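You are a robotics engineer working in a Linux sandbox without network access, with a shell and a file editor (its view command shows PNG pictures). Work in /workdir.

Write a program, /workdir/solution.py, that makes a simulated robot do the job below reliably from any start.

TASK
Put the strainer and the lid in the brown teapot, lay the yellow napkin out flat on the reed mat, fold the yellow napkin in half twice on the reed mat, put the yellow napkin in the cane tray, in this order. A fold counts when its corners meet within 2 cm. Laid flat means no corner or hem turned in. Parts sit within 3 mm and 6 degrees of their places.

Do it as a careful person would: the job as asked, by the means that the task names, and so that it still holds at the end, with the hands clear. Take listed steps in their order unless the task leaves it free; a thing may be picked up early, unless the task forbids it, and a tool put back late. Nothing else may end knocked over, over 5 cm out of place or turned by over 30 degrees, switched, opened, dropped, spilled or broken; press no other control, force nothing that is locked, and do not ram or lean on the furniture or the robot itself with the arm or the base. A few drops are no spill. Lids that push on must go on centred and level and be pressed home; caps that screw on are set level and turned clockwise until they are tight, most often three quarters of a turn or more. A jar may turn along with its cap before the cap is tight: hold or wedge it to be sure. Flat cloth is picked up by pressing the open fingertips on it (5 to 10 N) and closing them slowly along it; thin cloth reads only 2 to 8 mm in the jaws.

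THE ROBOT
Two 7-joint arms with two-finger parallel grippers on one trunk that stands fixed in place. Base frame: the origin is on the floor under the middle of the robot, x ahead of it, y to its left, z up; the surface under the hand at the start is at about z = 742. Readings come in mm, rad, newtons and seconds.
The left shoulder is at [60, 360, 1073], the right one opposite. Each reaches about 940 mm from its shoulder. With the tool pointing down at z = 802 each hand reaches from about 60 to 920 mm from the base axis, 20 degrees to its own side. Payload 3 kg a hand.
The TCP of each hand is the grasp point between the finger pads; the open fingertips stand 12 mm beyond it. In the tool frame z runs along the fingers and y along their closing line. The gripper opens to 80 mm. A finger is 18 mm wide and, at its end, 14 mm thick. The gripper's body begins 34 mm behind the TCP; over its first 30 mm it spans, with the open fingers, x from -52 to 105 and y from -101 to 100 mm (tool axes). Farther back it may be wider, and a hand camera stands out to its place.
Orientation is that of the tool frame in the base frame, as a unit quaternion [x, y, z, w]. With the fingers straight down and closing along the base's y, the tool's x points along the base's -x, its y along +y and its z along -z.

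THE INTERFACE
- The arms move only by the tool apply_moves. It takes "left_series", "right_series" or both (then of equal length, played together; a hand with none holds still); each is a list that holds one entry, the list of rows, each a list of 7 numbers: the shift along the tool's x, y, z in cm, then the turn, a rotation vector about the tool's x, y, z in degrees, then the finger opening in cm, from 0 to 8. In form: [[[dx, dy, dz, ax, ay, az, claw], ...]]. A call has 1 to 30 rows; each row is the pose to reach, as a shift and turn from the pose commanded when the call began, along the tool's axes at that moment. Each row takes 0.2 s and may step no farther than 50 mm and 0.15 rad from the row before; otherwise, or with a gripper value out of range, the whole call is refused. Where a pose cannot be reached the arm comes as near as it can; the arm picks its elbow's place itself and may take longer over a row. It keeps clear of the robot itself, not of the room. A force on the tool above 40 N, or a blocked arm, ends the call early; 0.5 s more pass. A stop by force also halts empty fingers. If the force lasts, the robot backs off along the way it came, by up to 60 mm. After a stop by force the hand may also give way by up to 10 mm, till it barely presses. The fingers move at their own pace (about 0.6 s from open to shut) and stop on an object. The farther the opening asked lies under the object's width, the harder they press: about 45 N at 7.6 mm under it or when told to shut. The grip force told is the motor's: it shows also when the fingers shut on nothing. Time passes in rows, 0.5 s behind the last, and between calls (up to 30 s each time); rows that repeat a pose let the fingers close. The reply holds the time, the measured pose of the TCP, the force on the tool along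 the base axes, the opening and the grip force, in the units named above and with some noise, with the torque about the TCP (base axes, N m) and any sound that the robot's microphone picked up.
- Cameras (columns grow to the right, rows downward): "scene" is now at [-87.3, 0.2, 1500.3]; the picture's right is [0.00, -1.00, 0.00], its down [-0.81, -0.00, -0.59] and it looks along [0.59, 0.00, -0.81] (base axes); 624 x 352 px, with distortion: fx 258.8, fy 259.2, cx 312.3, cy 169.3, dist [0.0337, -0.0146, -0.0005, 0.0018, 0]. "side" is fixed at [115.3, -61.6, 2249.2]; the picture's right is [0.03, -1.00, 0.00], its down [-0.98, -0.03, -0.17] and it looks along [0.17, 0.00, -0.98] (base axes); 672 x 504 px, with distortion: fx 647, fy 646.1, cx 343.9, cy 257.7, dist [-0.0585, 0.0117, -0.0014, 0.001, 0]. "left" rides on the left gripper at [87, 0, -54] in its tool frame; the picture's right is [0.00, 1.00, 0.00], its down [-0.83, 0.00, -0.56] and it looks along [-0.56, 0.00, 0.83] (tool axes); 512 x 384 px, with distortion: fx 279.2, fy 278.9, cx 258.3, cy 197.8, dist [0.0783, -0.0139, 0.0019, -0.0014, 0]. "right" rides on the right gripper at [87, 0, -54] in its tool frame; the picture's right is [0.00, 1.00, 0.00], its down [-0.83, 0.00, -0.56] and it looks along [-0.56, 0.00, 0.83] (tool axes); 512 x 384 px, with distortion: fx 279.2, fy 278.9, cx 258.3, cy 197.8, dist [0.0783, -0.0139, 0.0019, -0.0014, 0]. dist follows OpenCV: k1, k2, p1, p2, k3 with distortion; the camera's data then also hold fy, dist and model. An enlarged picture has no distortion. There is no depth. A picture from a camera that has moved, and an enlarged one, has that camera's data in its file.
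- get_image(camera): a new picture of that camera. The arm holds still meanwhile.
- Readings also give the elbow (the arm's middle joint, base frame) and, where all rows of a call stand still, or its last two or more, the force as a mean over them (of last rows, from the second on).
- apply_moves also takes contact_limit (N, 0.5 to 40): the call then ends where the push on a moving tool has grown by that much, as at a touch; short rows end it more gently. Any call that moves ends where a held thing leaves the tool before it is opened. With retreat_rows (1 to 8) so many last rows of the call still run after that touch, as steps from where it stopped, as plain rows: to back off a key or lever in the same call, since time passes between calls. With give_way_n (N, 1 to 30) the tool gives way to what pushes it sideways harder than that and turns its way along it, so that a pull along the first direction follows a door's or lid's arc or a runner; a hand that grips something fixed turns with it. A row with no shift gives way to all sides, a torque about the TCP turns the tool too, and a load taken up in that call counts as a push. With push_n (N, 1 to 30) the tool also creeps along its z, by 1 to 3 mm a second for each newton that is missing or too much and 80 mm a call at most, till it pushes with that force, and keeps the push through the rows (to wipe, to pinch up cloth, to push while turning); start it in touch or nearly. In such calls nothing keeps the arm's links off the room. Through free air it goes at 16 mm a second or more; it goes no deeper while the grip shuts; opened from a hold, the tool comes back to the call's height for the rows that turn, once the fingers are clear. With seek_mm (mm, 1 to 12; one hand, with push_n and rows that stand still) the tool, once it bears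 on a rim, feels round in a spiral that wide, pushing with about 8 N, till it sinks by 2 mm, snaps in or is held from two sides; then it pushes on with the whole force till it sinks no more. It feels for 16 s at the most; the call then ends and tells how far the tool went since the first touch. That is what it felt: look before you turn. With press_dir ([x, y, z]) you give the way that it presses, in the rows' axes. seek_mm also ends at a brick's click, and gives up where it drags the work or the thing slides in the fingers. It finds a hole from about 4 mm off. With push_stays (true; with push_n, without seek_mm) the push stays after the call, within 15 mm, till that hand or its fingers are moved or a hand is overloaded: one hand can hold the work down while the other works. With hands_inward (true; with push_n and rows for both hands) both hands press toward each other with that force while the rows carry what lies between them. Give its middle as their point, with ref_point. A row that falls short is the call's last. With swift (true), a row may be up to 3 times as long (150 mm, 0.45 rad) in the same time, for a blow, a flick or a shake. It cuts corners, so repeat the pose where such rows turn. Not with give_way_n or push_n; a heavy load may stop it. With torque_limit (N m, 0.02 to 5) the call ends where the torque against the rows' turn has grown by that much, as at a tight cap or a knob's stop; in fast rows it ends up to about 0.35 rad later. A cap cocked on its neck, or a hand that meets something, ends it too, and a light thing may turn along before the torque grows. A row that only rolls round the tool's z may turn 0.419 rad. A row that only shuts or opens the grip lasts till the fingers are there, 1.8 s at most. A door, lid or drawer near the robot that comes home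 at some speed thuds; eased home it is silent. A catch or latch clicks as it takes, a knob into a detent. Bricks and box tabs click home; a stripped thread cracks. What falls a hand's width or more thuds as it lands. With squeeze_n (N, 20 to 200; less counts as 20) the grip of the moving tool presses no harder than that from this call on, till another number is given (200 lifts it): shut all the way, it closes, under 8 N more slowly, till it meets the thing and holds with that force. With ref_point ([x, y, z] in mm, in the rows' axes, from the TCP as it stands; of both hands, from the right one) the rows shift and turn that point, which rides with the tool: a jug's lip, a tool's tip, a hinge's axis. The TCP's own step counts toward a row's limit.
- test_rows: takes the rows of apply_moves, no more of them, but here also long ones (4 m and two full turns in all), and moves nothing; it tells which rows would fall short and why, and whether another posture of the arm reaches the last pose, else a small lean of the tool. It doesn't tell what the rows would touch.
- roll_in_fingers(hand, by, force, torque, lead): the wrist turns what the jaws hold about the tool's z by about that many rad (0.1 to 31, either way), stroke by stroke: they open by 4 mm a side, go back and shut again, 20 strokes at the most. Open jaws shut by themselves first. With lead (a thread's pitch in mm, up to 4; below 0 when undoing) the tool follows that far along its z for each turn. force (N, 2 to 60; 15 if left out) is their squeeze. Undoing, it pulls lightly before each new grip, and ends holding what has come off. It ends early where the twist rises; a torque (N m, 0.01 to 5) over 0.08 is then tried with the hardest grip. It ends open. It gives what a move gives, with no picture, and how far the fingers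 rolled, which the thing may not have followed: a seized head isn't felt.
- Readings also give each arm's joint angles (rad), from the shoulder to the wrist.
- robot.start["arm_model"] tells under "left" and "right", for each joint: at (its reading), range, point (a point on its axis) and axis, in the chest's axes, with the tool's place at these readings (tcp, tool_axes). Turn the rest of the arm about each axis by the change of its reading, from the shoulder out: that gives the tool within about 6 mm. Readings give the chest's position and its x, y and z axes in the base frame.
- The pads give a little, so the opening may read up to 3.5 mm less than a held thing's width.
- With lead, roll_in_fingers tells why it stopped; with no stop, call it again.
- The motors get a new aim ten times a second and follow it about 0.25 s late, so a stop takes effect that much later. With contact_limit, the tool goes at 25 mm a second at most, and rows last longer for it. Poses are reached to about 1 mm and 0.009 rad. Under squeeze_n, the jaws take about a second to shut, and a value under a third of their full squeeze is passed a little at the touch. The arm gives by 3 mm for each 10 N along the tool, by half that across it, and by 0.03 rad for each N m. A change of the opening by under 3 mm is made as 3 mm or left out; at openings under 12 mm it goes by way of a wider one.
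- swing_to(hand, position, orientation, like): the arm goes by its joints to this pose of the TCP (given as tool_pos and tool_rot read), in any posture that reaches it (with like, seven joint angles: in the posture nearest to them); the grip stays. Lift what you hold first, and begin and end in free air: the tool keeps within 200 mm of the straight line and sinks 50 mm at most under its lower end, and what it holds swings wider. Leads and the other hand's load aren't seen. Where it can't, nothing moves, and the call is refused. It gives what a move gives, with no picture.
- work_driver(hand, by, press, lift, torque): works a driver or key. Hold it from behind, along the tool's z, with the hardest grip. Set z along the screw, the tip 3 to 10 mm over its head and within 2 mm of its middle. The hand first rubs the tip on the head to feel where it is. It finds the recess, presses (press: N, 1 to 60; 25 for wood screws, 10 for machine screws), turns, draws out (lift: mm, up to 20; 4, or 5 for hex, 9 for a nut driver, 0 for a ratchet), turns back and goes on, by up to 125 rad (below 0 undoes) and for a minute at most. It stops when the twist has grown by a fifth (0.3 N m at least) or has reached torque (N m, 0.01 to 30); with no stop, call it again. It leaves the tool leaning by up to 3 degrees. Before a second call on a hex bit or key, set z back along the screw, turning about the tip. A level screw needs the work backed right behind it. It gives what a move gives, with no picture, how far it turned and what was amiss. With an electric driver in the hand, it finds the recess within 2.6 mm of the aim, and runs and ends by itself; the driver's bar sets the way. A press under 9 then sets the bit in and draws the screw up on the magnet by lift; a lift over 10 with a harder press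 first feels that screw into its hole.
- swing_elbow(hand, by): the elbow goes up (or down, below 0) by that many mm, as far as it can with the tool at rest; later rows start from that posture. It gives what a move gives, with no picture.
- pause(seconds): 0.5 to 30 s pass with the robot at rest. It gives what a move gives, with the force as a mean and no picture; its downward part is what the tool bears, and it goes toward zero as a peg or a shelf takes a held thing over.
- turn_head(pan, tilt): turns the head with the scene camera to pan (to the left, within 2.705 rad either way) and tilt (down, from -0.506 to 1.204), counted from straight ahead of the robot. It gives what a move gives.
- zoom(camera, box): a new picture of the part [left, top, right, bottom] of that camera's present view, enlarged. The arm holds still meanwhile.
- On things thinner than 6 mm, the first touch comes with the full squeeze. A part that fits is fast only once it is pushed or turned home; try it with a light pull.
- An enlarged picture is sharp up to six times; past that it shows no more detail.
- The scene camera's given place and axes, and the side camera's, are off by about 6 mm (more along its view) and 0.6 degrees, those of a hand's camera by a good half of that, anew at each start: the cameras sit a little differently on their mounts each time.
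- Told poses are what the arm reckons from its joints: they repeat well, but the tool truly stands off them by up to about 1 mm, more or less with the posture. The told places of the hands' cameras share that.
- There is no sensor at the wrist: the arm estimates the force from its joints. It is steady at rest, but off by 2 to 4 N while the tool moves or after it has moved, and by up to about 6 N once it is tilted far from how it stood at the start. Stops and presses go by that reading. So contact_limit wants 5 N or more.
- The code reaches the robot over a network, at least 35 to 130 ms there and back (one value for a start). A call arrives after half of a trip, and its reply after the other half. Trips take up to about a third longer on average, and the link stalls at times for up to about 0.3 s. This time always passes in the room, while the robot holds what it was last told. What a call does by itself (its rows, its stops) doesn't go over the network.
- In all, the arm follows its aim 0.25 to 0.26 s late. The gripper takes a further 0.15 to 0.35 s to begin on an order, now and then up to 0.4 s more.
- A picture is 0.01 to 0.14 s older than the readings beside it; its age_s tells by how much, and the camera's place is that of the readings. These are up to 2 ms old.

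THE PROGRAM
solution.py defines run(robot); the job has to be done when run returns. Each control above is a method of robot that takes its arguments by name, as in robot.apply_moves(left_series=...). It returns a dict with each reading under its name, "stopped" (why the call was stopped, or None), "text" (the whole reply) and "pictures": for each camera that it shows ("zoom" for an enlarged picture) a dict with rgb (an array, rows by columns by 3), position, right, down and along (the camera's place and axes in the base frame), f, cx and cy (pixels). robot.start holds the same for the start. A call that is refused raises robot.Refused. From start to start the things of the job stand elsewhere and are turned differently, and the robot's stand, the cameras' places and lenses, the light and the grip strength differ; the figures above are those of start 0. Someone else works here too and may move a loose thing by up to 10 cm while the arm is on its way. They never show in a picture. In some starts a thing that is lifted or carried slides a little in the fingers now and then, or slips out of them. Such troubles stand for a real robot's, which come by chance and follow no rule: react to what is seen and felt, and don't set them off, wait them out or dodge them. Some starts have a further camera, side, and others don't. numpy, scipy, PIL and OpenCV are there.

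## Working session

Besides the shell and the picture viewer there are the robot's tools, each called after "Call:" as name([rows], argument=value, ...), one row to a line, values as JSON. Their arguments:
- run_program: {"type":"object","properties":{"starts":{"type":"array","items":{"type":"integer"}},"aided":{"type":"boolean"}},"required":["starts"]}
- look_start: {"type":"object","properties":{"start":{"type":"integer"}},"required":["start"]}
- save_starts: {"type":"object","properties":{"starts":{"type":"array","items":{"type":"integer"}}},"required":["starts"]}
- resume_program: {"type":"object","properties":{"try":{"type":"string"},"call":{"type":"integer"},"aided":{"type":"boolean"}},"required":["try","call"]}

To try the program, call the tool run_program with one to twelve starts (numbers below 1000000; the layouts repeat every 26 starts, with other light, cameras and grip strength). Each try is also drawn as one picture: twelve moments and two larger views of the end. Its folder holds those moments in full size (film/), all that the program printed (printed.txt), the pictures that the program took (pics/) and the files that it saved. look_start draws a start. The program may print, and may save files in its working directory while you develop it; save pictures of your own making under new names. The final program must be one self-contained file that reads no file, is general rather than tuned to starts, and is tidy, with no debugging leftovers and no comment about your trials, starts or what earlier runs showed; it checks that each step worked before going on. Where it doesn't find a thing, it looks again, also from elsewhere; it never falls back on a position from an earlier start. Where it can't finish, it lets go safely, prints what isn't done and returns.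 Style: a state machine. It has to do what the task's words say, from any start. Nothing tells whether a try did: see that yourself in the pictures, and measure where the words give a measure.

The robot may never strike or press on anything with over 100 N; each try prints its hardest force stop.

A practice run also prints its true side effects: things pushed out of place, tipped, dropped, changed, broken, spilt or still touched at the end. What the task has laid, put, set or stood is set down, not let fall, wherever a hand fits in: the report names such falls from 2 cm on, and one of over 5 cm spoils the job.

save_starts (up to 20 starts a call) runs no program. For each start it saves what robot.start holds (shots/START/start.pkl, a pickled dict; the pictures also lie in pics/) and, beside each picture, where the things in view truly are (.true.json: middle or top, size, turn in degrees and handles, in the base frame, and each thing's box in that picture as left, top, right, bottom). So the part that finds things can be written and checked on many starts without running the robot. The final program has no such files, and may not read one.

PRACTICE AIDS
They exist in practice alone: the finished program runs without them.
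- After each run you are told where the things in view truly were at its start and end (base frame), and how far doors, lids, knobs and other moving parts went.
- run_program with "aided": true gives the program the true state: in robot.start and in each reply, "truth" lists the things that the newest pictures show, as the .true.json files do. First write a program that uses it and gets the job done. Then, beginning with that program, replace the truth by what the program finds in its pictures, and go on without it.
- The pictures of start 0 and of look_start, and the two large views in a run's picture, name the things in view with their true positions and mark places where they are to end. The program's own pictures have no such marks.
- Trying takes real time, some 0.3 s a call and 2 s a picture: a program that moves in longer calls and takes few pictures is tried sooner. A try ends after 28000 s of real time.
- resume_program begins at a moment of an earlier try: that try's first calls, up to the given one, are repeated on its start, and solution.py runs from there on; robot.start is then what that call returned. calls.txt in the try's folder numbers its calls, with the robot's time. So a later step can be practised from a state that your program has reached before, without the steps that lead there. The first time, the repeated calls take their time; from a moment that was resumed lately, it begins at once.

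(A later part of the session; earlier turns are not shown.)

```bash
cd /workdir; cat dev/p_fold.py
```

```text
# ---------------------------------------------------------------- folding and stowing the napkin

# The way of the held edge over the crease: how far along and how high, in lengths of the flap.
ARC = ((0.3, 0.45), (0.65, 0.8), (1.0, 1.0), (1.35, 0.78), (1.65, 0.5), (1.88, 0.2))
# A fold is made with the hands (the one farther from the robot first) this far in from the sides and tilted by this
# much. Only upright fingers get under two loose layers, so the hand at the first crease makes room.
INSETS = ((14.0, 14.0), (14.0, 10.0))
TILTS = ((0.0, 0.0), (0.0, MOST_TILT))
PAST = (5.0, 12.0)        # mm that the edge is taken past the far end, since the flap draws back
# An edge of one, two or four layers is scooped with the outer finger dipped by this many degrees and the fingertips
# aimed this far under the mat's top. This bite of it is taken, while the inner finger creeps inward by this much,
# and it is let go at this height.
Style = namedtuple("Style", "dip firm bite creep height")
STYLES = (Style(0.5, 3.0, 28.0, 0.0, 4.0), Style(0.7, 3.0, 38.0, 0.0, 6.0), Style(1.5, 5.0, 40.0, 10.0, 9.0))
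ROLLED_UP = 6.5           # loose corners that read thicker in the jaws would slip out
# An edge of the napkin: where the hands meet it, the way out from it, and the hands that meet loose corners.
Edge = namedtuple("Edge", "pair outward loose", defaults=((),))
Fold = namedtuple("Fold", "near over far")
STRIP_GAP, PACKET_GAP = 17.0, 21.0  # how far apart corners may look; in a picture the tips look a little wider apart
# The packet is towed over the rim with its end trailing: how far from its goal the fingers are, how high and how fast.
TOW = ((165, 88, 20), (75, 87, 18), (42, 56, 15), (15, 28, 15), (0, 9, 8))


def corners_of(middle, angle, length, width):
    """A rectangle whose long side has this heading: near right, far right, far left and near left."""
    forward = along((angle + 90) % 180 - 90)
    return middle + np.array([[-1, -1], [1, -1], [1, 1], [-1, 1]]) @ np.array([length * forward, width * across(forward)]) / 2


class EdgeWork(ClothWork):
    """Taking up an edge with all its layers, and laying it down."""

    @property
    def style(self):
        """The style for the layers that there are, deeper after a miss and lighter after an overload."""
        style, deeper = STYLES[len(self.creases)], np.clip(self.deeper, -1, 2)
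        return style._replace(dip=style.dip + 0.4 * deeper, firm=style.firm + 0.7 * deeper, bite=style.bite + 3 * max(deeper, 0))

    def edge_stops(self, edge, dip, steps):
        """A step tells how far inside the edge the inner finger stands, the opening, the height and the pace."""
        pair = edge.pair._replace(dip=-dip * np.sign(edge.outward @ along(edge.pair.angle - 90)))
        return [self.pair_stop(moved(pair, (claw / 2 - inside) * edge.outward), above, claw, step) for inside, claw, above, step in steps]

    def approach_edge(self, edge):
        return self.pair_approach(moved(edge.pair, (4 - self.style.bite / 2) * edge.outward), self.style.bite + 8)

    def take_edge(self, edge, hands):
        """The inner finger pins the edge while the outer one scoops it up. If a layer is missed, the edge is put back."""
        arms, (dip, firm, bite, creep, _) = self.arms, self.style
        closing = self.edge_stops(edge, dip, [(bite + creep * shut, (bite + 8) * (1 - shut), -firm, 3)
                                              for shut in (0, *np.linspace(0, 1, 12), 1)])
        rising = self.edge_stops(edge, dip, [(bite + creep, 0, 5, 3), (bite + max(creep, 8), 0, 22, 8)])
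        if not arms.move(self.joined(self.approach_edge(edge)[hands != HANDS:], hands)):
            return False
        if not arms.move(self.joined(closing, hands), lead=True):
            if "force" in (arms.reading["stopped"] or ""):
                self.deeper -= 1
                arms.move({hand: [To(claw=bite + 8), To()] for hand in hands})
                return False
            arms.move(self.joined(closing[-2:], hands))
        missed = any(self.layer_left(edge, hand) for hand in edge.loose)
        if not missed:
            self.lift(self.joined(rising, hands), rest=1)
            missed = any(arms.opening(hand) < 0.8 for hand in hands)
        if missed or any(arms.opening(hand) > ROLLED_UP for hand in edge.loose):
            self.lay_edge(edge, hands)
            self.put_down(hands)
            self.deeper += missed
            return False
        return True

    def layer_left(self, edge, hand):
        """True if cloth still lies where the outer finger of this hand has swept over the edge."""
        view, sideways = self.eyes.view(hand), along(edge.pair.angle)
        probes = [at(edge.pair.middle + (SIDE[hand] * edge.pair.span / 2 + aside) * sideways - inside * edge.outward, MAT_Z + 1)
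                  for inside in np.linspace(3, self.style.bite - 23, 3) for aside in (-4, 0, 4)]
        columns, rows = np.clip(view.pixels(probes), 0, view.size - 1).astype(int).T
        return np.sum(tint(view.rgb[rows, columns])[:, 1] > 0.45) > 2

    def laying_stops(self, edge):
        """The stops for letting go with the inner finger at rest, and for stroking the edge flat while that finger pins it."""
        bite, height = self.style.bite, self.style.height
        opening = [(bite, claw, height, 5) for claw in (0, 8, 16, 24, 24)]
        back = [(bite, 24, 50, 14), (66, 4, 50, 35), (66, 4, 12, 14), (66, 4, height - 7, 3)]
        stroke = [(66, claw, height - 7, 9) for claw in np.linspace(4, 74, 14)] + [(66, 74, 45, 12)]
        return self.edge_stops(edge, -2.2, opening + back), self.edge_stops(edge, -2.2, stroke)

    def lay_edge(self, edge, hands):
        for stops in self.laying_stops(edge):
            self.arms.move(self.joined(stops, hands), lead=True)


class FoldStates(EdgeWork):
    """Each fold takes the near end by its two corners and lays it on the far end."""

    def plan_fold(self, quad, tilt=0.0):
        """The fold of this quad, whose corners are near right, far right, far left and near left."""
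        folds, (dip, _, bite, _, height) = len(self.creases), self.style
        insets, tilts = np.array([INSETS[folds], np.maximum(TILTS[folds], tilt)])[:, ::1 if quad[3, 0] > quad[0, 0] else -1]
        near, far = (Pair((left + right + unit(left - right) * np.diff(insets)) / 2, heading(left - right),
                          dist(left, right) - insets.sum(), tilts, dip) for left, right in (quad[[3, 0]], quad[[2, 1]]))
        forward = unit(far.middle - near.middle)
        far = Pair(far.middle + PAST[folds] * forward, far.angle, near.span, tilts, 2.2)
        first, last = moved(near, bite * forward), moved(far, -bite * forward)
        over = [self.pair_stop(blend(first, last, way / 2), rise * dist(first.middle, last.middle) / 2, step=22) for way, rise in ARC]
        loose = [h for h in HANDS if not folds or SIDE[h] * along(near.angle) @ self.creases[0] <= 0]
        return Fold(Edge(near, -forward, loose), over + [self.pair_stop(last, height + 6, step=10)], Edge(far, forward))

    def awkwardness(self, plan):
        """How near the ends of the fold come to the limits of the arms or to the teapot."""
        cost = 0.0
        for stop in (self.approach_edge(plan.near)[-1], *self.laying_stops(plan.far)[1][-2:]):
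            for hand, (position, rotation, *_) in stop.items():
                spare = self.arms.spare(hand, position, rotation)
                cost += max(40 - spare, 0) + 0.4 * max(spare - 290, 0) + 500 * abs(rotation[2, 1])
                cost += 5 * max(165 - dist(position[:2], self.table.pot), 0)
        return cost / 3

    def places_on_mat(self, half):
        """Middles at which a thing that reaches this far along x and y lies well within the mat."""
        room = np.minimum(MAT_HALF - 10 - np.asarray(half), 70)
        return [self.table.mat + room * (x, y) for x in (-1, 0, 1) for y in (-0.3, 0.4, 1)]

    def can_fold(self, plan):
        return self.possible(self.joined(self.approach_edge(plan.near) + plan.over + self.laying_stops(plan.far)[1][-2:]))

    def fold(self, quad):
        self.count("folding the napkin", 30)
        plan = next(filter(self.can_fold, (self.plan_fold(quad, tilt) for tilt in (0, 3, 6))), None)
        if plan is None:
            return self.turn_strip if self.creases else self.draw_near
        if self.take_edge(plan.near, HANDS):
            if self.carry_over(plan.over):
                self.lay_edge(plan.far, HANDS)
                self.napkin_at, self.deeper = (quad.sum(0) + 2 * quad[1:3].sum(0)) / 8, min(self.deeper, 0)
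                self.creases.append(plan.near.outward)
            self.put_down(HANDS)
        return self.check_fold if self.creases else self.spread

    def carry_over(self, stops):
        return self.arms.move(self.joined(stops), rest=1)

    def fold_once(self):
        return self.fold(self.quad)

    def draw_near(self):
        middle, angle = self.quad.mean(0), self.crosswise()
        if not self.slide(middle - 60 * along(angle - 90), angle, self.work_place(58) - middle, 90 - angle):
            return self.lay_again
        return self.spread

    def strip_places(self, middle):
        """How the strip may lie for the second fold, as (heading, middle, fold), the handiest first."""
        options = []
        for goal in (33, 147):
            corners = corners_of(np.zeros(2), goal, NAPKIN, NAPKIN / 2)
            options += [(goal, place, self.plan_fold(place + corners)) for place in self.places_on_mat(corners.max(0))]
        return sorted(options, key=lambda o: self.awkwardness(o[2]) + 0.05 * dist(o[1], middle))

    def turn_strip(self):
        """Slides the strip round until it points away, as far as the arms need to work side by side at its ends."""
        self.count("turning the napkin", 16)
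        middle, _, long = self.napkin.box()
        angle = heading(long) % 180
        for goal, place, plan in self.strip_places(middle):
            if self.can_fold(plan) and self.slide(middle, angle, place - middle, goal - angle):
                self.creases[0] = along(heading(self.creases[0]) + goal - angle)
                return self.check_fold
        return self.start_over

    def fold_again(self):
        return self.fold(self.napkin.lengthwise())

    def lies_folded(self, napkin):
        """True if the outline is the rectangle that the folds so far should leave, and the corners meet."""
        _, short, long = napkin.box()
        size, sides = np.linalg.norm([short, long], axis=1), [napkin.side_toward(crease) for crease in self.creases]
        if np.abs(size - 8 - (NAPKIN / 2, NAPKIN / len(sides))).max() > 19 or napkin.area < 0.85 * size.prod():
            return False
        if len(sides) == 2:
            return napkin.gap(*sides, 9) < PACKET_GAP
        quad = napkin.lengthwise()
        return all(napkin.gap(sides[0], sign * long, 4) < STRIP_GAP for sign in (1, -1)) \
            and max(dist(*quad[[0, 3]]), dist(*quad[1:3])) < NAPKIN / 2 + 10

    def check_fold(self):
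        self.napkin = self.see_napkin()
        if not self.lies_folded(self.napkin):
            return self.start_over
        if len(self.creases) == 1:
            return self.fold_again if abs(self.creases[0][1]) > 0.7 else self.turn_strip
        self.done("fold the napkin in half twice")
        self.table.find_tray()
        return self.stow

    def start_over(self):
        """Hangs the napkin by its top layer near the open corner, which undoes the folds."""
        self.count("folding the napkin afresh", 6)
        self.undo("lay the napkin out flat")
        sides = [self.napkin.side_toward(way) for way in (*self.creases, across(self.creases[0]))[:2]]
        corner = self.napkin.nearest(self.napkin.box()[0] - sum(sides) / 2)
        self.held, self.stalls, self.widest, self.misses, self.deeper, self.creases = [], 0, 0.0, 0, 0, []
        for what in ("spreading the napkin", "smoothing the napkin", "drawing the napkin taut"):
            del self.tries[what]
        self.drag_by(corner + 62 * unit(sides[0]) + 38 * unit(sides[1]), sides[1])
        return self.spread

    def stow(self):
        """Takes the packet by its last crease and tows it, its open end trailing, over the rim into the tray."""
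        self.count("stowing the napkin", 10)
        arms, table, hand = self.arms, self.table, "right"
        outward, course = unit(self.napkin.side_toward(self.creases[1])), along(table.tray_yaw - 90)
        spot = self.napkin.nearest(self.napkin.box()[0] + NAPKIN / 4 * outward)
        place = table.tray - 50 * along(table.tray_yaw)
        end, swing = place + 40 * course, wrap(heading(course) - heading(outward))
        yaw = min((heading(outward) + 90, heading(outward) - 90),
                  key=lambda y: max(abs(arms.roll(hand, spot, y)), abs(arms.roll(hand, end, y + swing))))
        edge = Edge(Pair(spot, yaw, 0.0, 0.0), outward)
        arms.travel({hand: self.approach_edge(edge)[0][hand]._replace(position=at(spot, SAFE_HEIGHT)),
                     other(hand): self.eyes.parked(other(hand), spot)})
        if not self.take_edge(edge, [hand]):
            return self.check_fold
        knots = np.array([arms.aim[hand][0][:2], spot + 10 * outward + 30 * course, end - 280 * course, end - 220 * course])
        way = []
        for share in np.linspace(0, 1, 9)[1:]:
            point = np.array([1, 3, 3, 1]) * share ** np.arange(4) * (1 - share) ** np.arange(3, -1, -1) @ knots
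            way.append(self.stop(hand, point, tool(yaw + swing * min(1.4 * share, 1)), 40 + 30 * share, 0, 20))
        way += [self.stop(hand, end - back * course, tool(yaw + swing), above, 0, step) for back, above, step in TOW]
        arrived = arms.move({hand: way})
        self.creases = [along(heading(crease) + yaw_of(arms.aim[hand][1]) - yaw) for crease in self.creases]
        if not arrived:
            self.put_down([hand])
            return self.check_fold
        arms.move({hand: [To(), To(arms.shifted(hand, at(12 * course, 0)), claw=24.0, step=4), To(),
                          To(arms.shifted(hand, at(12 * course, 30)), step=10)]})
        self.napkin_at = place
        return self.check_stowed

    def check_stowed(self):
        napkin = self.see_napkin()
        if not (self.lies_folded(napkin) and self.table.in_tray(napkin.edge, 3).all()):
            return self.start_over
        self.done("put the napkin in the tray")
        return None
```

```bash
cd /workdir; cat dev/p_cloth.py
```

```text
# ---------------------------------------------------------------- laying the napkin out

CLOTH = 1.5               # mm that one layer stands over the surface
MOST_TILT = 24.0          # beyond it the gripper's body would meet the table
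PINCH = 44.0              # opening from which the fingers gather one layer
# Where and how a hand stands on the cloth; out points to the corner that it gathers, if any.
Grip = namedtuple("Grip", "spot yaw tilt claw out", defaults=(PINCH, np.zeros(2)))
# An end of a stretch of edge to hang the napkin by: a "corner", a "tip" or a point of a "hem".
End = namedtuple("End", "point kind")
# The two hands in a line through the middle, this far apart, with the fingers tilted toward each other
# (alike, or left and right); dip lowers the nearer finger of each.
Pair = namedtuple("Pair", "middle angle span tilt dip", defaults=(0.0,))


def moved(pair, by):
    return pair._replace(middle=pair.middle + by)


def blend(first, second, share):
    return Pair(*(a + share * (b - a) for a, b in zip(first, second)))


class ClothWork:
    """What the hands do with cloth."""

    def see_napkin(self):
        for place in self.table.places(self.napkin_at):
            for _ in range(3):
                hand = self.eyes.go_over(at(place, MAT_Z))
                napkin = self.table.napkin_in(self.eyes.close_up(hand, at(place, MAT_Z), 250), place, 280)
                if not napkin.found:
                    break
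                place = self.napkin_at = napkin.middle
                if napkin.whole:
                    return napkin
        raise Stuck("the napkin was not found")

    def work_place(self, room=42):
        """The part of the mat that both hands reach best, no farther than room from its middle."""
        return np.clip([560.0, 0.0], self.table.mat - (room, 0), self.table.mat + room)

    def tilt_to_reach(self, hand, spot, yaw, wanted=0):
        tilts = sorted(range(-40, 21, 2), key=lambda tilt: abs(tilt - wanted))
        return max(tilts, key=lambda tilt: min(self.arms.spare(hand, at(spot, 755), tool(yaw, tilt)), 0))

    def touch(self, grip, above=0.0):
        """The TCP with the fingertips that far above one layer of cloth."""
        return at(grip.spot, self.table.floor(grip.spot) + CLOTH + fingertip_drop(tool(grip.yaw, grip.tilt), 0) + above)

    def approach(self, grips):
        """The ways from free air down to just above the cloth."""
        gap = grips["left"].spot - grips["right"].spot if len(grips) == 2 else np.zeros(2)
        apart = at(unit(gap), 0) * np.clip(340 - np.linalg.norm(gap), 0, 200) / 2
        ways = {}
        for hand, grip in grips.items():
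            rotation, high = tool(grip.yaw, grip.tilt), self.touch(grip, 135) + SIDE[hand] * apart
            ways[hand] = [To(high, self.arms.leaned(hand, high, rotation), grip.claw),
                          To(self.touch(grip, 28), rotation), To(self.touch(grip, 4), step=12)]
        return ways

    def possible(self, ways):
        """True if the ways have room and the arms can go them."""
        return all(self.table.has_room(p, r) for poses in self.arms.trace(ways).values() for p, r, _ in poses) \
            and self.arms.clear(ways)

    def press(self, grips):
        """Presses the fingertips lightly on the cloth and tells at what heights they bear."""
        self.arms.move({h: [To(self.touch(grip, -2), step=3)] for h, grip in grips.items()})
        return {h: self.arms.pose(h)[0][2] for h in grips}

    def lift(self, ways, **options):
        """Slack cloth can feel as if it had left the fingers, so a stopped first lift is taken up again."""
        return self.arms.move(ways, **options) or self.arms.move(ways, **options)

    def pinch(self, grips):
        """Gathers the top layer at the grips and lifts it a little. True if every hand has cloth."""
        arms = self.arms
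        if not arms.move(self.approach(grips)):
            return False
        z = {h: bearing - 1.1 - 1.5 * min(self.misses, 2) for h, bearing in self.press(grips).items()}
        arms.move({h: [To(at(g.spot, z[h]), claw=0.0), To(at(g.spot - g.out * g.claw / 2, z[h]), step=12)] for h, g in grips.items()})
        arms.move({h: [To()] for h in grips})
        self.lift({h: [To(at(arms.aim[h][0], z[h] + 40), step=14)] for h in grips})
        self.misses = 0 if all(arms.opening(h) > 0.8 for h in grips) else self.misses + 1
        return not self.misses

    def put_down(self, hands):
        """Lowers whatever cloth the hands have and lets it go."""
        arms = self.arms
        hands = [h for h in hands if arms.claw[h] == 0]
        if hands:
            spots = {h: arms.aim[h][0][:2] for h in hands}
            arms.move({h: [To(at(p, self.table.floor(p) + 26 + 14 * self.table.in_tray(p, 30)), step=35)] for h, p in spots.items()})
            arms.move({h: [To(claw=PINCH), To()] for h in hands})
            self.napkin_at = np.mean(list(spots.values()), 0)

    def stop(self, hand, spot, rotation, above, claw, step):
        """A stop with the fingertips that far above what the cloth lies on."""
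        z = self.table.floor(spot) + above
        rotation = self.arms.leaned(hand, at(spot, z + FINGERTIP), rotation, 8)
        return To(at(spot - FINGERTIP * rotation[:2, 2], z + fingertip_drop(rotation, claw)), rotation, float(claw), step)

    def pair_stop(self, pair, above, claw=0.0, step=35.0):
        stops = {}
        for hand, least in zip(HANDS, np.broadcast_to(pair.tilt, 2)):
            spot, yaw = pair.middle + SIDE[hand] * along(pair.angle) * pair.span / 2, pair.angle + 90 + 90 * SIDE[hand]
            tilt = max(np.arange(least, MOST_TILT + 1, 2), key=lambda t: min(self.arms.spare(hand, at(spot, 755), tool(yaw, t)), -8))
            stops[hand] = self.stop(hand, spot, turn(at(along(pair.angle), 0), -pair.dip) @ tool(yaw, tilt), above, claw, step)
        return stops

    def pair_approach(self, pair, claw):
        """The stops from free air down to just above the cloth."""
        return [self.pair_stop(pair._replace(span=340), 125, claw, 45), self.pair_stop(pair, 80, claw, 45),
                self.pair_stop(pair, 32, claw), self.pair_stop(pair, 6, claw, 14)]

    @staticmethod
    def joined(stops, hands=HANDS):
        return {hand: [stop[hand] for stop in stops] for hand in hands}

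    def slide_ways(self, middle, angle, by, turn_by, step):
        """The ways to slide the napkin under both hands, pressed on it about that middle; None if there are none."""
        for span, tilt in ((215, 0), (175, 8), (135, 14)):
            pair = Pair(middle + along(angle) * (215 - span) / 2 * (turn_by == 0), angle, span, tilt)
            end = pair._replace(middle=pair.middle + by, angle=angle + turn_by)
            pairs = [blend(pair, end, share) for share in np.linspace(0, 1, 3 + int(abs(turn_by) / 15))]
            stops = self.pair_approach(pair, 14.0) + [self.pair_stop(pair, -0.4, 14.0, 3)]
            stops += [self.pair_stop(p, -0.4, 14.0, step) for p in pairs[1:]] + [self.pair_stop(pairs[-1], 30, 14.0, 15)]
            if self.possible(self.joined(stops)):
                return self.joined(stops)
        return None

    def slide(self, middle, angle, by, turn_by=0.0, step=14.0):
        ways = self.slide_ways(middle, angle, by, turn_by, step)
        if ways is None or not self.arms.move(ways):
            return False
        self.napkin_at = self.napkin_at + by
        return True


class SpreadStates(ClothWork):
    """The napkin is hung by one point or by a stretch of its edge and drawn out onto the mat."""

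    def spread(self):
        self.undo("lay the napkin out flat")
        self.napkin = self.see_napkin()
        return self.smooth if self.napkin.area > 0.84 * NAPKIN ** 2 else self.choose_hanging

    def choose_hanging(self):
        self.count("spreading the napkin", 30)
        napkin = self.napkin
        self.cures[:] = 0
        self.stalls = 0 if napkin.area > self.widest + 2500 else self.stalls + 1
        self.widest = max(self.widest, napkin.area)
        if self.held and self.stalls < 4 or napkin.area > 0.45 * NAPKIN ** 2 and self.stalls == 0:
            for _, first, second in sorted(self.stretches(napkin), key=lambda found: -found[0])[:7]:
                for grips, ways, ends in self.lay_plans(napkin, first, second):
                    if self.possible({h: way + ways[h] for h, way in self.approach(grips).items()}):
                        self.plan = grips, ways, ends
                        return self.lay
        self.stalls, self.widest = 0, 0.0
        return self.drag

    def drag(self):
        """Hangs the napkin by one corner, so that further corners show."""
        napkin, depth = self.napkin, 28 + 12 * min(self.misses, 3)
        corners = [c for c in napkin.corners if c.checked > 0.04 and not self.was_held(c.tip)]
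        tips = sorted(napkin.edge[napkin.tips()], key=lambda p: -dist(p, napkin.middle) + self.chance.normal(0, 12))
        spots = [(c.tip, c.inward) for c in sorted(corners, key=lambda c: -c.checked)] + [(p, napkin.inward(p)) for p in tips]
        if not any(self.drag_by(tip + depth * inward, inward) for tip, inward in spots):
            raise Stuck("the napkin lies where no hand can take it")
        return self.spread

    def drag_by(self, spot, inward):
        """Lifts the napkin by this spot and draws it out across the mat. False if the hand has no room there."""
        arms, table = self.arms, self.table
        hand = HANDS[int(spot[1] < -310 or arms.spare("left", at(spot, 755), tool(0)) < -30)]
        start = np.array([min(self.work_place()[0], 600), max(table.mat[1] - 150, -230 if hand == "left" else -500)])
        path = [at(start + (0, y), z) for y, z in ((0, 1140), (110, 1070), (260, 900), (370, 790), (430, 761))]
        options = []
        for last in (0, 180):
            yaw = heading(inward) + 90 + last
            grip = Grip(spot, yaw, self.tilt_to_reach(hand, spot, yaw))
            roll = max(abs(arms.roll(hand, p, y)) for p, y in ((spot, yaw), (path[0], last), (path[-1], last)))
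            if roll < 155 and table.has_room(self.touch(grip), tool(yaw, grip.tilt)):
                options.append((roll, last, grip))
        if not options:
            return False
        _, last, grip = min(options)
        aside = self.eyes.parked(other(hand), max((spot, path[0], path[-1]), key=lambda p: -SIDE[hand] * p[1]))
        arms.travel({hand: self.approach({hand: grip})[hand][0], other(hand): aside})
        way = [To(p, arms.leaned(hand, p, tool(y))) for p, y in zip([at(spot, 980)] + path, [grip.yaw] + 5 * [last])]
        laid = self.pinch({hand: grip}) and arms.move({hand: way[:2]}, rest=2) and arms.move({hand: way[2:]})
        self.put_down([hand])
        if laid:
            self.napkin_at, self.held = start + (0, 240), [start + (0, 440)]
        return True

    def was_held(self, point):
        return any(dist(point, held) < 60 for held in self.held)

    def stretches(self, napkin):
        """Stretches of edge to hang the napkin by, with the cloth to their left, as (merit, end, end)."""
        edge, count, hems = napkin.edge, len(napkin.edge), napkin.hems()
        corners = [c for c in napkin.corners if c.checked > 0.045]
        ends = [End(c.tip, "corner") for c in corners]
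        ends += [End(p, "tip") for p in edge[napkin.tips()] if all(dist(p, c.tip) > 30 for c in corners)]
        pairs = [(a, b) for a in ends for b in ends if 185 < dist(a.point, b.point) < 335]
        for corner in corners:
            for leg, order in zip(corner.legs, (1, -1)):
                if len(leg) > 140:
                    pairs.append((End(corner.tip, "corner"), End(leg[np.clip(len(leg) - 30, 130, 235)], "hem"))[::order])
        for a, b in pairs:
            length, off = dist(a.point, b.point), (edge - a.point) @ across(unit(b.point - a.point))
            i, j = (np.linalg.norm(edge - end.point, axis=1).argmin() for end in (a, b))
            between = (i + np.arange((j - i) % count)) % count
            if off[between].min() < -28 or off.max() < 70 or len(between) > 1.5 * length:
                continue
            held = sum(self.was_held(end.point) for end in (a, b))
            merit = 170 * hems[between].mean() + sum({"corner": 55, "hem": 35, "tip": 0}[end.kind] for end in (a, b))
            merit += -0.45 * abs(length - 285) + off.min().clip(-60) + 0.1 * off.max() + (0, 10, -200)[held]
            yield merit + self.chance.normal(0, 1 + 18 * self.stalls), a, b

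    def lay_plans(self, napkin, first, second):
        """The ways to take this stretch with both hands and lay it, the handiest first."""
        direction = unit(second.point - first.point)
        inward, spots = across(direction), []
        for end, toward in ((first, direction), (second, -direction)):
            spots.append((end.point + {"corner": 21 * (toward + inward), "hem": 16 * inward,
                                       "tip": 24 * napkin.inward(end.point)}[end.kind], end.kind, -unit(toward + inward)))
        options = []
        for left, right in (spots, spots[::-1]):
            angle = 90 + wrap(heading(left[0] - right[0]) - 90)
            far = np.sign(inward @ along(angle - 90))
            for wanted in (0, 14) if dist(left[0], right[0]) > 200 else (14, 20):
                grips = {}
                for hand, (spot, kind, out) in zip(HANDS, (left, right)):
                    yaw = angle - 90 - SIDE[hand] * (90 + 45 * far * (kind != "hem"))
                    grips[hand] = Grip(spot, yaw, self.tilt_to_reach(hand, spot, yaw, wanted), PINCH, out * (kind == "corner"))
                if abs(angle - 90) < 112:
                    options.append((abs(angle - 90) + wanted, grips, far, wanted))
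        for _, grips, far, wanted in sorted(options, key=lambda option: option[0]):
            yield (grips, *self.lay_ways(grips, far, wanted))

    def lay_ways(self, grips, far, tilt):
        """From the grips up to the hang and down onto the mat; far tells on which side the cloth trails."""
        left, right = (grips[h].spot - grips[h].out * PINCH / 2 for h in HANDS)
        angle, span, place = 90 + wrap(heading(left - right) - 90), dist(left, right), self.work_place()
        depth = 35.0 if any(g.out.any() for g in grips.values()) else 18.0
        hang, x_end = MAT_Z + NAPKIN - depth, place[0] - far * (NAPKIN / 2 - depth)
        x_start = np.clip(place[0] + 220 * far, 310, 810)
        turns = np.linspace([*(left + right) / 2, MAT_Z + 160, angle], [x_start, place[1], MAT_Z + 345, 90], 5)
        stops = [(v[:3], v[3], 49.0) for v in turns] + [(np.array([x, place[1], z]), 90, step) for x, z, step in (
            (x_start, hang + 22, 20), (x_start - 90 * far, hang - 40, 38), (x_end + 110 * far, MAT_Z + 90, 38),
            (x_end + 40 * far, MAT_Z + 30, 38))]
        ways, ends = {}, {}
        for hand, grip in grips.items():
            yaw, spot = grip.yaw - angle + 90, np.array([x_end, place[1] + SIDE[hand] * span / 2])
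            ends[hand] = end = Grip(spot, yaw, self.tilt_to_reach(hand, spot, yaw, tilt), PINCH, turn(UP, 90 - angle)[:2, :2] @ grip.out)
            points = [(middle + SIDE[hand] * at(along(a), 0) * span / 2, a, step) for middle, a, step in stops]
            ways[hand] = [To(p, self.arms.leaned(hand, p, tool(a - 90 + yaw, tilt)), step=step) for p, a, step in points]
            ways[hand].append(To(self.touch(end, 3), tool(yaw, end.tilt), step=15))
        return ways, ends

    def lay(self):
        arms, (grips, ways, ends) = self.arms, self.plan
        self.held = [grip.spot for grip in grips.values()]
        if not (self.pinch(grips) and arms.move(ways)):
            self.put_down(HANDS)
            return self.spread
        z = self.press(ends)
        arms.move({h: [To(at(g.spot, z[h] - (0.8 if g.out.any() else -3)), claw=PINCH + 8),
                       To(at(g.spot + g.out * (PINCH / 2 + 4), z[h] - (0.8 if g.out.any() else -3)), step=9)] for h, g in ends.items()})
        self.napkin_at, self.held = self.work_place(), [g.spot + 30 * g.out for g in ends.values()]
        return self.spread

    def smooth(self):
        """Works on the worst corner or hem until the napkin lies flat, square and well within the mat."""
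        self.count("smoothing the napkin", 80)
        flaws, tries = self.napkin.flaws(), self.tries["smoothing the napkin"]
        leeway = np.minimum(1.5 * self.cures + tries / 6, 1.5 + tries / 25 + np.arange(8) % 2)
        excess = np.array([flaw.size for flaw in flaws]) - leeway
        self.quad, self.worst = np.array([flaw.point for flaw in flaws[::2]]), int(excess.argmax())
        self.flaw = flaws[self.worst]
        astray = not self.table.on_mat(self.quad, min(tries / 3 - 2, 6)).all() or dist(self.quad.mean(0), self.work_place()) > 70
        slack = self.slackest()[0] - 1.5 * self.tries["drawing the napkin taut"]
        if tries % 13 == 0 and max(excess.max(), slack) > 3:
            return self.lay_again
        if slack > 18 and not astray:
            return self.tauten if self.tries["drawing the napkin taut"] < 2 else self.lay_again
        if excess.max() > 0:
            cures = (self.iron, self.comb) if self.flaw.size < 5 + 4 * (self.worst % 2) else (self.comb, self.iron)
            cure = (*cures, *cures, self.lay_again)[self.cures[self.worst]]
            return self.centre if astray and cure == self.iron else cure
        if astray:
            return self.centre
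        if slack > 0:
            return self.tauten
        self.done("lay the napkin out flat")
        return self.fold_once

    def slackest(self):
        """By how many mm the side or diagonal that is most amiss is too short, and the corners at its ends."""
        quad = self.quad
        sides = [(NAPKIN - 6 - dist(quad[k], quad[k - 1]), [k, k - 1]) for k in range(4)]
        diagonals = [((dist(*quad[1 - k::2]) - dist(*quad[k::2])) / 2 - 3, [k + 2, k]) for k in range(2)]
        return max(sides + diagonals)

    def tauten(self):
        """Draws those two corners apart, a little too far, since the cloth springs back."""
        self.count("drawing the napkin taut", 20)
        slack, ends = self.slackest()
        spots = [corner + 40 * unit(self.quad.mean(0) - corner) for corner in self.quad[ends]]
        for left, right in sorted((spots, spots[::-1]), key=lambda hands: hands[1][1] - hands[0][1]):
            pair = Pair((left + right) / 2, 90 + wrap(heading(left - right) - 90), dist(left, right), 0)
            wide = pair._replace(span=pair.span + slack + 13)
            ways = self.joined(self.pair_approach(pair, 14.0) + [self.pair_stop(p, -1, 14.0, 3) for p in (pair, wide)]
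                               + [self.pair_stop(wide, 30, 14.0, 10)])
            if self.possible(ways):
                self.arms.move(ways)
                break
        return self.spread

    def lay_again(self):
        """Has the napkin hung by the corners that lie well."""
        self.held, self.stalls, self.widest = [self.flaw.point] * 2, 0, 0.0
        del self.tries["drawing the napkin taut"]
        return self.choose_hanging

    def crosswise(self):
        """The heading of the line from the napkin's right side to its left."""
        return heading(self.quad[2:].sum(0) - self.quad[:2].sum(0))

    def centre(self):
        """Draws the napkin by its leading end to where it is worked on."""
        middle, angle = self.quad.mean(0), self.crosswise()
        by, forward = self.work_place() - middle, along(angle - 90)
        lead = 85 * forward * (unit(by) @ forward)
        drawn = abs(90 - angle) > 10 and self.slide(middle + lead, angle, by + turn(UP, 90 - angle)[:2, :2] @ lead - lead, 90 - angle) \
            or self.slide(middle + lead, angle, by) or self.slide(middle, 90.0, by)
        return self.spread if drawn else self.lay_again

    def comb(self):
        """Slides the flawed end past the mat's edge, to be drawn back over it, which opens what is tucked under."""
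        flaw, middle, angle = self.flaw, self.quad.mean(0), self.crosswise()
        sign = np.sign(flaw.outward[0])
        edge = self.table.mat[0] + sign * (MAT_HALF + 36 + 2 * np.clip(flaw.size, 0, 34))
        by = np.array([edge - flaw.point[0], self.work_place()[1] - middle[1]])
        if abs(flaw.outward[0]) < 0.4 or not self.slide(middle + 25 * sign * along(angle - 90), angle, by, step=25):
            return self.turn_round
        self.quad = self.quad + by
        self.cures[self.worst] += 1
        self.arms.travel({h: To(self.arms.raised(h, SAFE_HEIGHT)) for h in HANDS})
        return self.centre

    def turn_round(self):
        """Turns the napkin a quarter, so that the flaw comes to the near end."""
        middle, quarter = self.quad.mean(0), int(np.sign(self.flaw.outward[1]))
        by = 90 * quarter + 90 - self.crosswise()
        if self.flaw.outward[0] > -0.4 and any(
                self.slide(middle, angle - by / 2, self.work_place() - middle, by) for angle in (90, 105, 75)):
            self.cures = np.roll(self.cures, 2 * quarter)
        else:
            self.cures[self.worst] += 1
        return self.spread

    def iron(self):
        """One hand holds the napkin down while the other strokes the flaw outward."""
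        arms, (point, direction, _) = self.arms, self.flaw
        start = point - direction * min(2 * dist(point, self.napkin.nearest(point)) + 55, 130)
        end, angle = point + 18 * direction, heading(direction)
        inward = unit(self.napkin.middle - start - 60 * direction)
        for hand, distance in product(HANDS[::1 if direction[1] > 0 else -1], (175, 200) if self.worst % 2 else (185, 230, 270)):
            anchor = start + distance * inward
            grips = {hand: Grip(start, angle + 180, min(self.tilt_to_reach(hand, p, angle + 180) for p in (start, end)), 0.0),
                     other(hand): Grip(anchor, angle, self.tilt_to_reach(other(hand), anchor, angle))}
            ways = self.approach(grips)
            finish = {hand: [To(self.touch(grips[hand]._replace(spot=end)))], other(hand): []}
            if self.possible({h: ways[h] + finish[h] for h in HANDS}):
                if arms.move(ways):
                    z = self.press(grips)[hand] + (1.1 if self.cures[self.worst] < 2 else 0.3)
                    arms.move({other(hand): [To(self.touch(grips[other(hand)], -4.5))],
                               hand: [To(at(start, z + 1)), To(at(start, z)), To(at(end, z), step=14), To(at(end, z + 25), claw=14.0)]})
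                break
        self.cures[self.worst] += 1
        return self.spread
```

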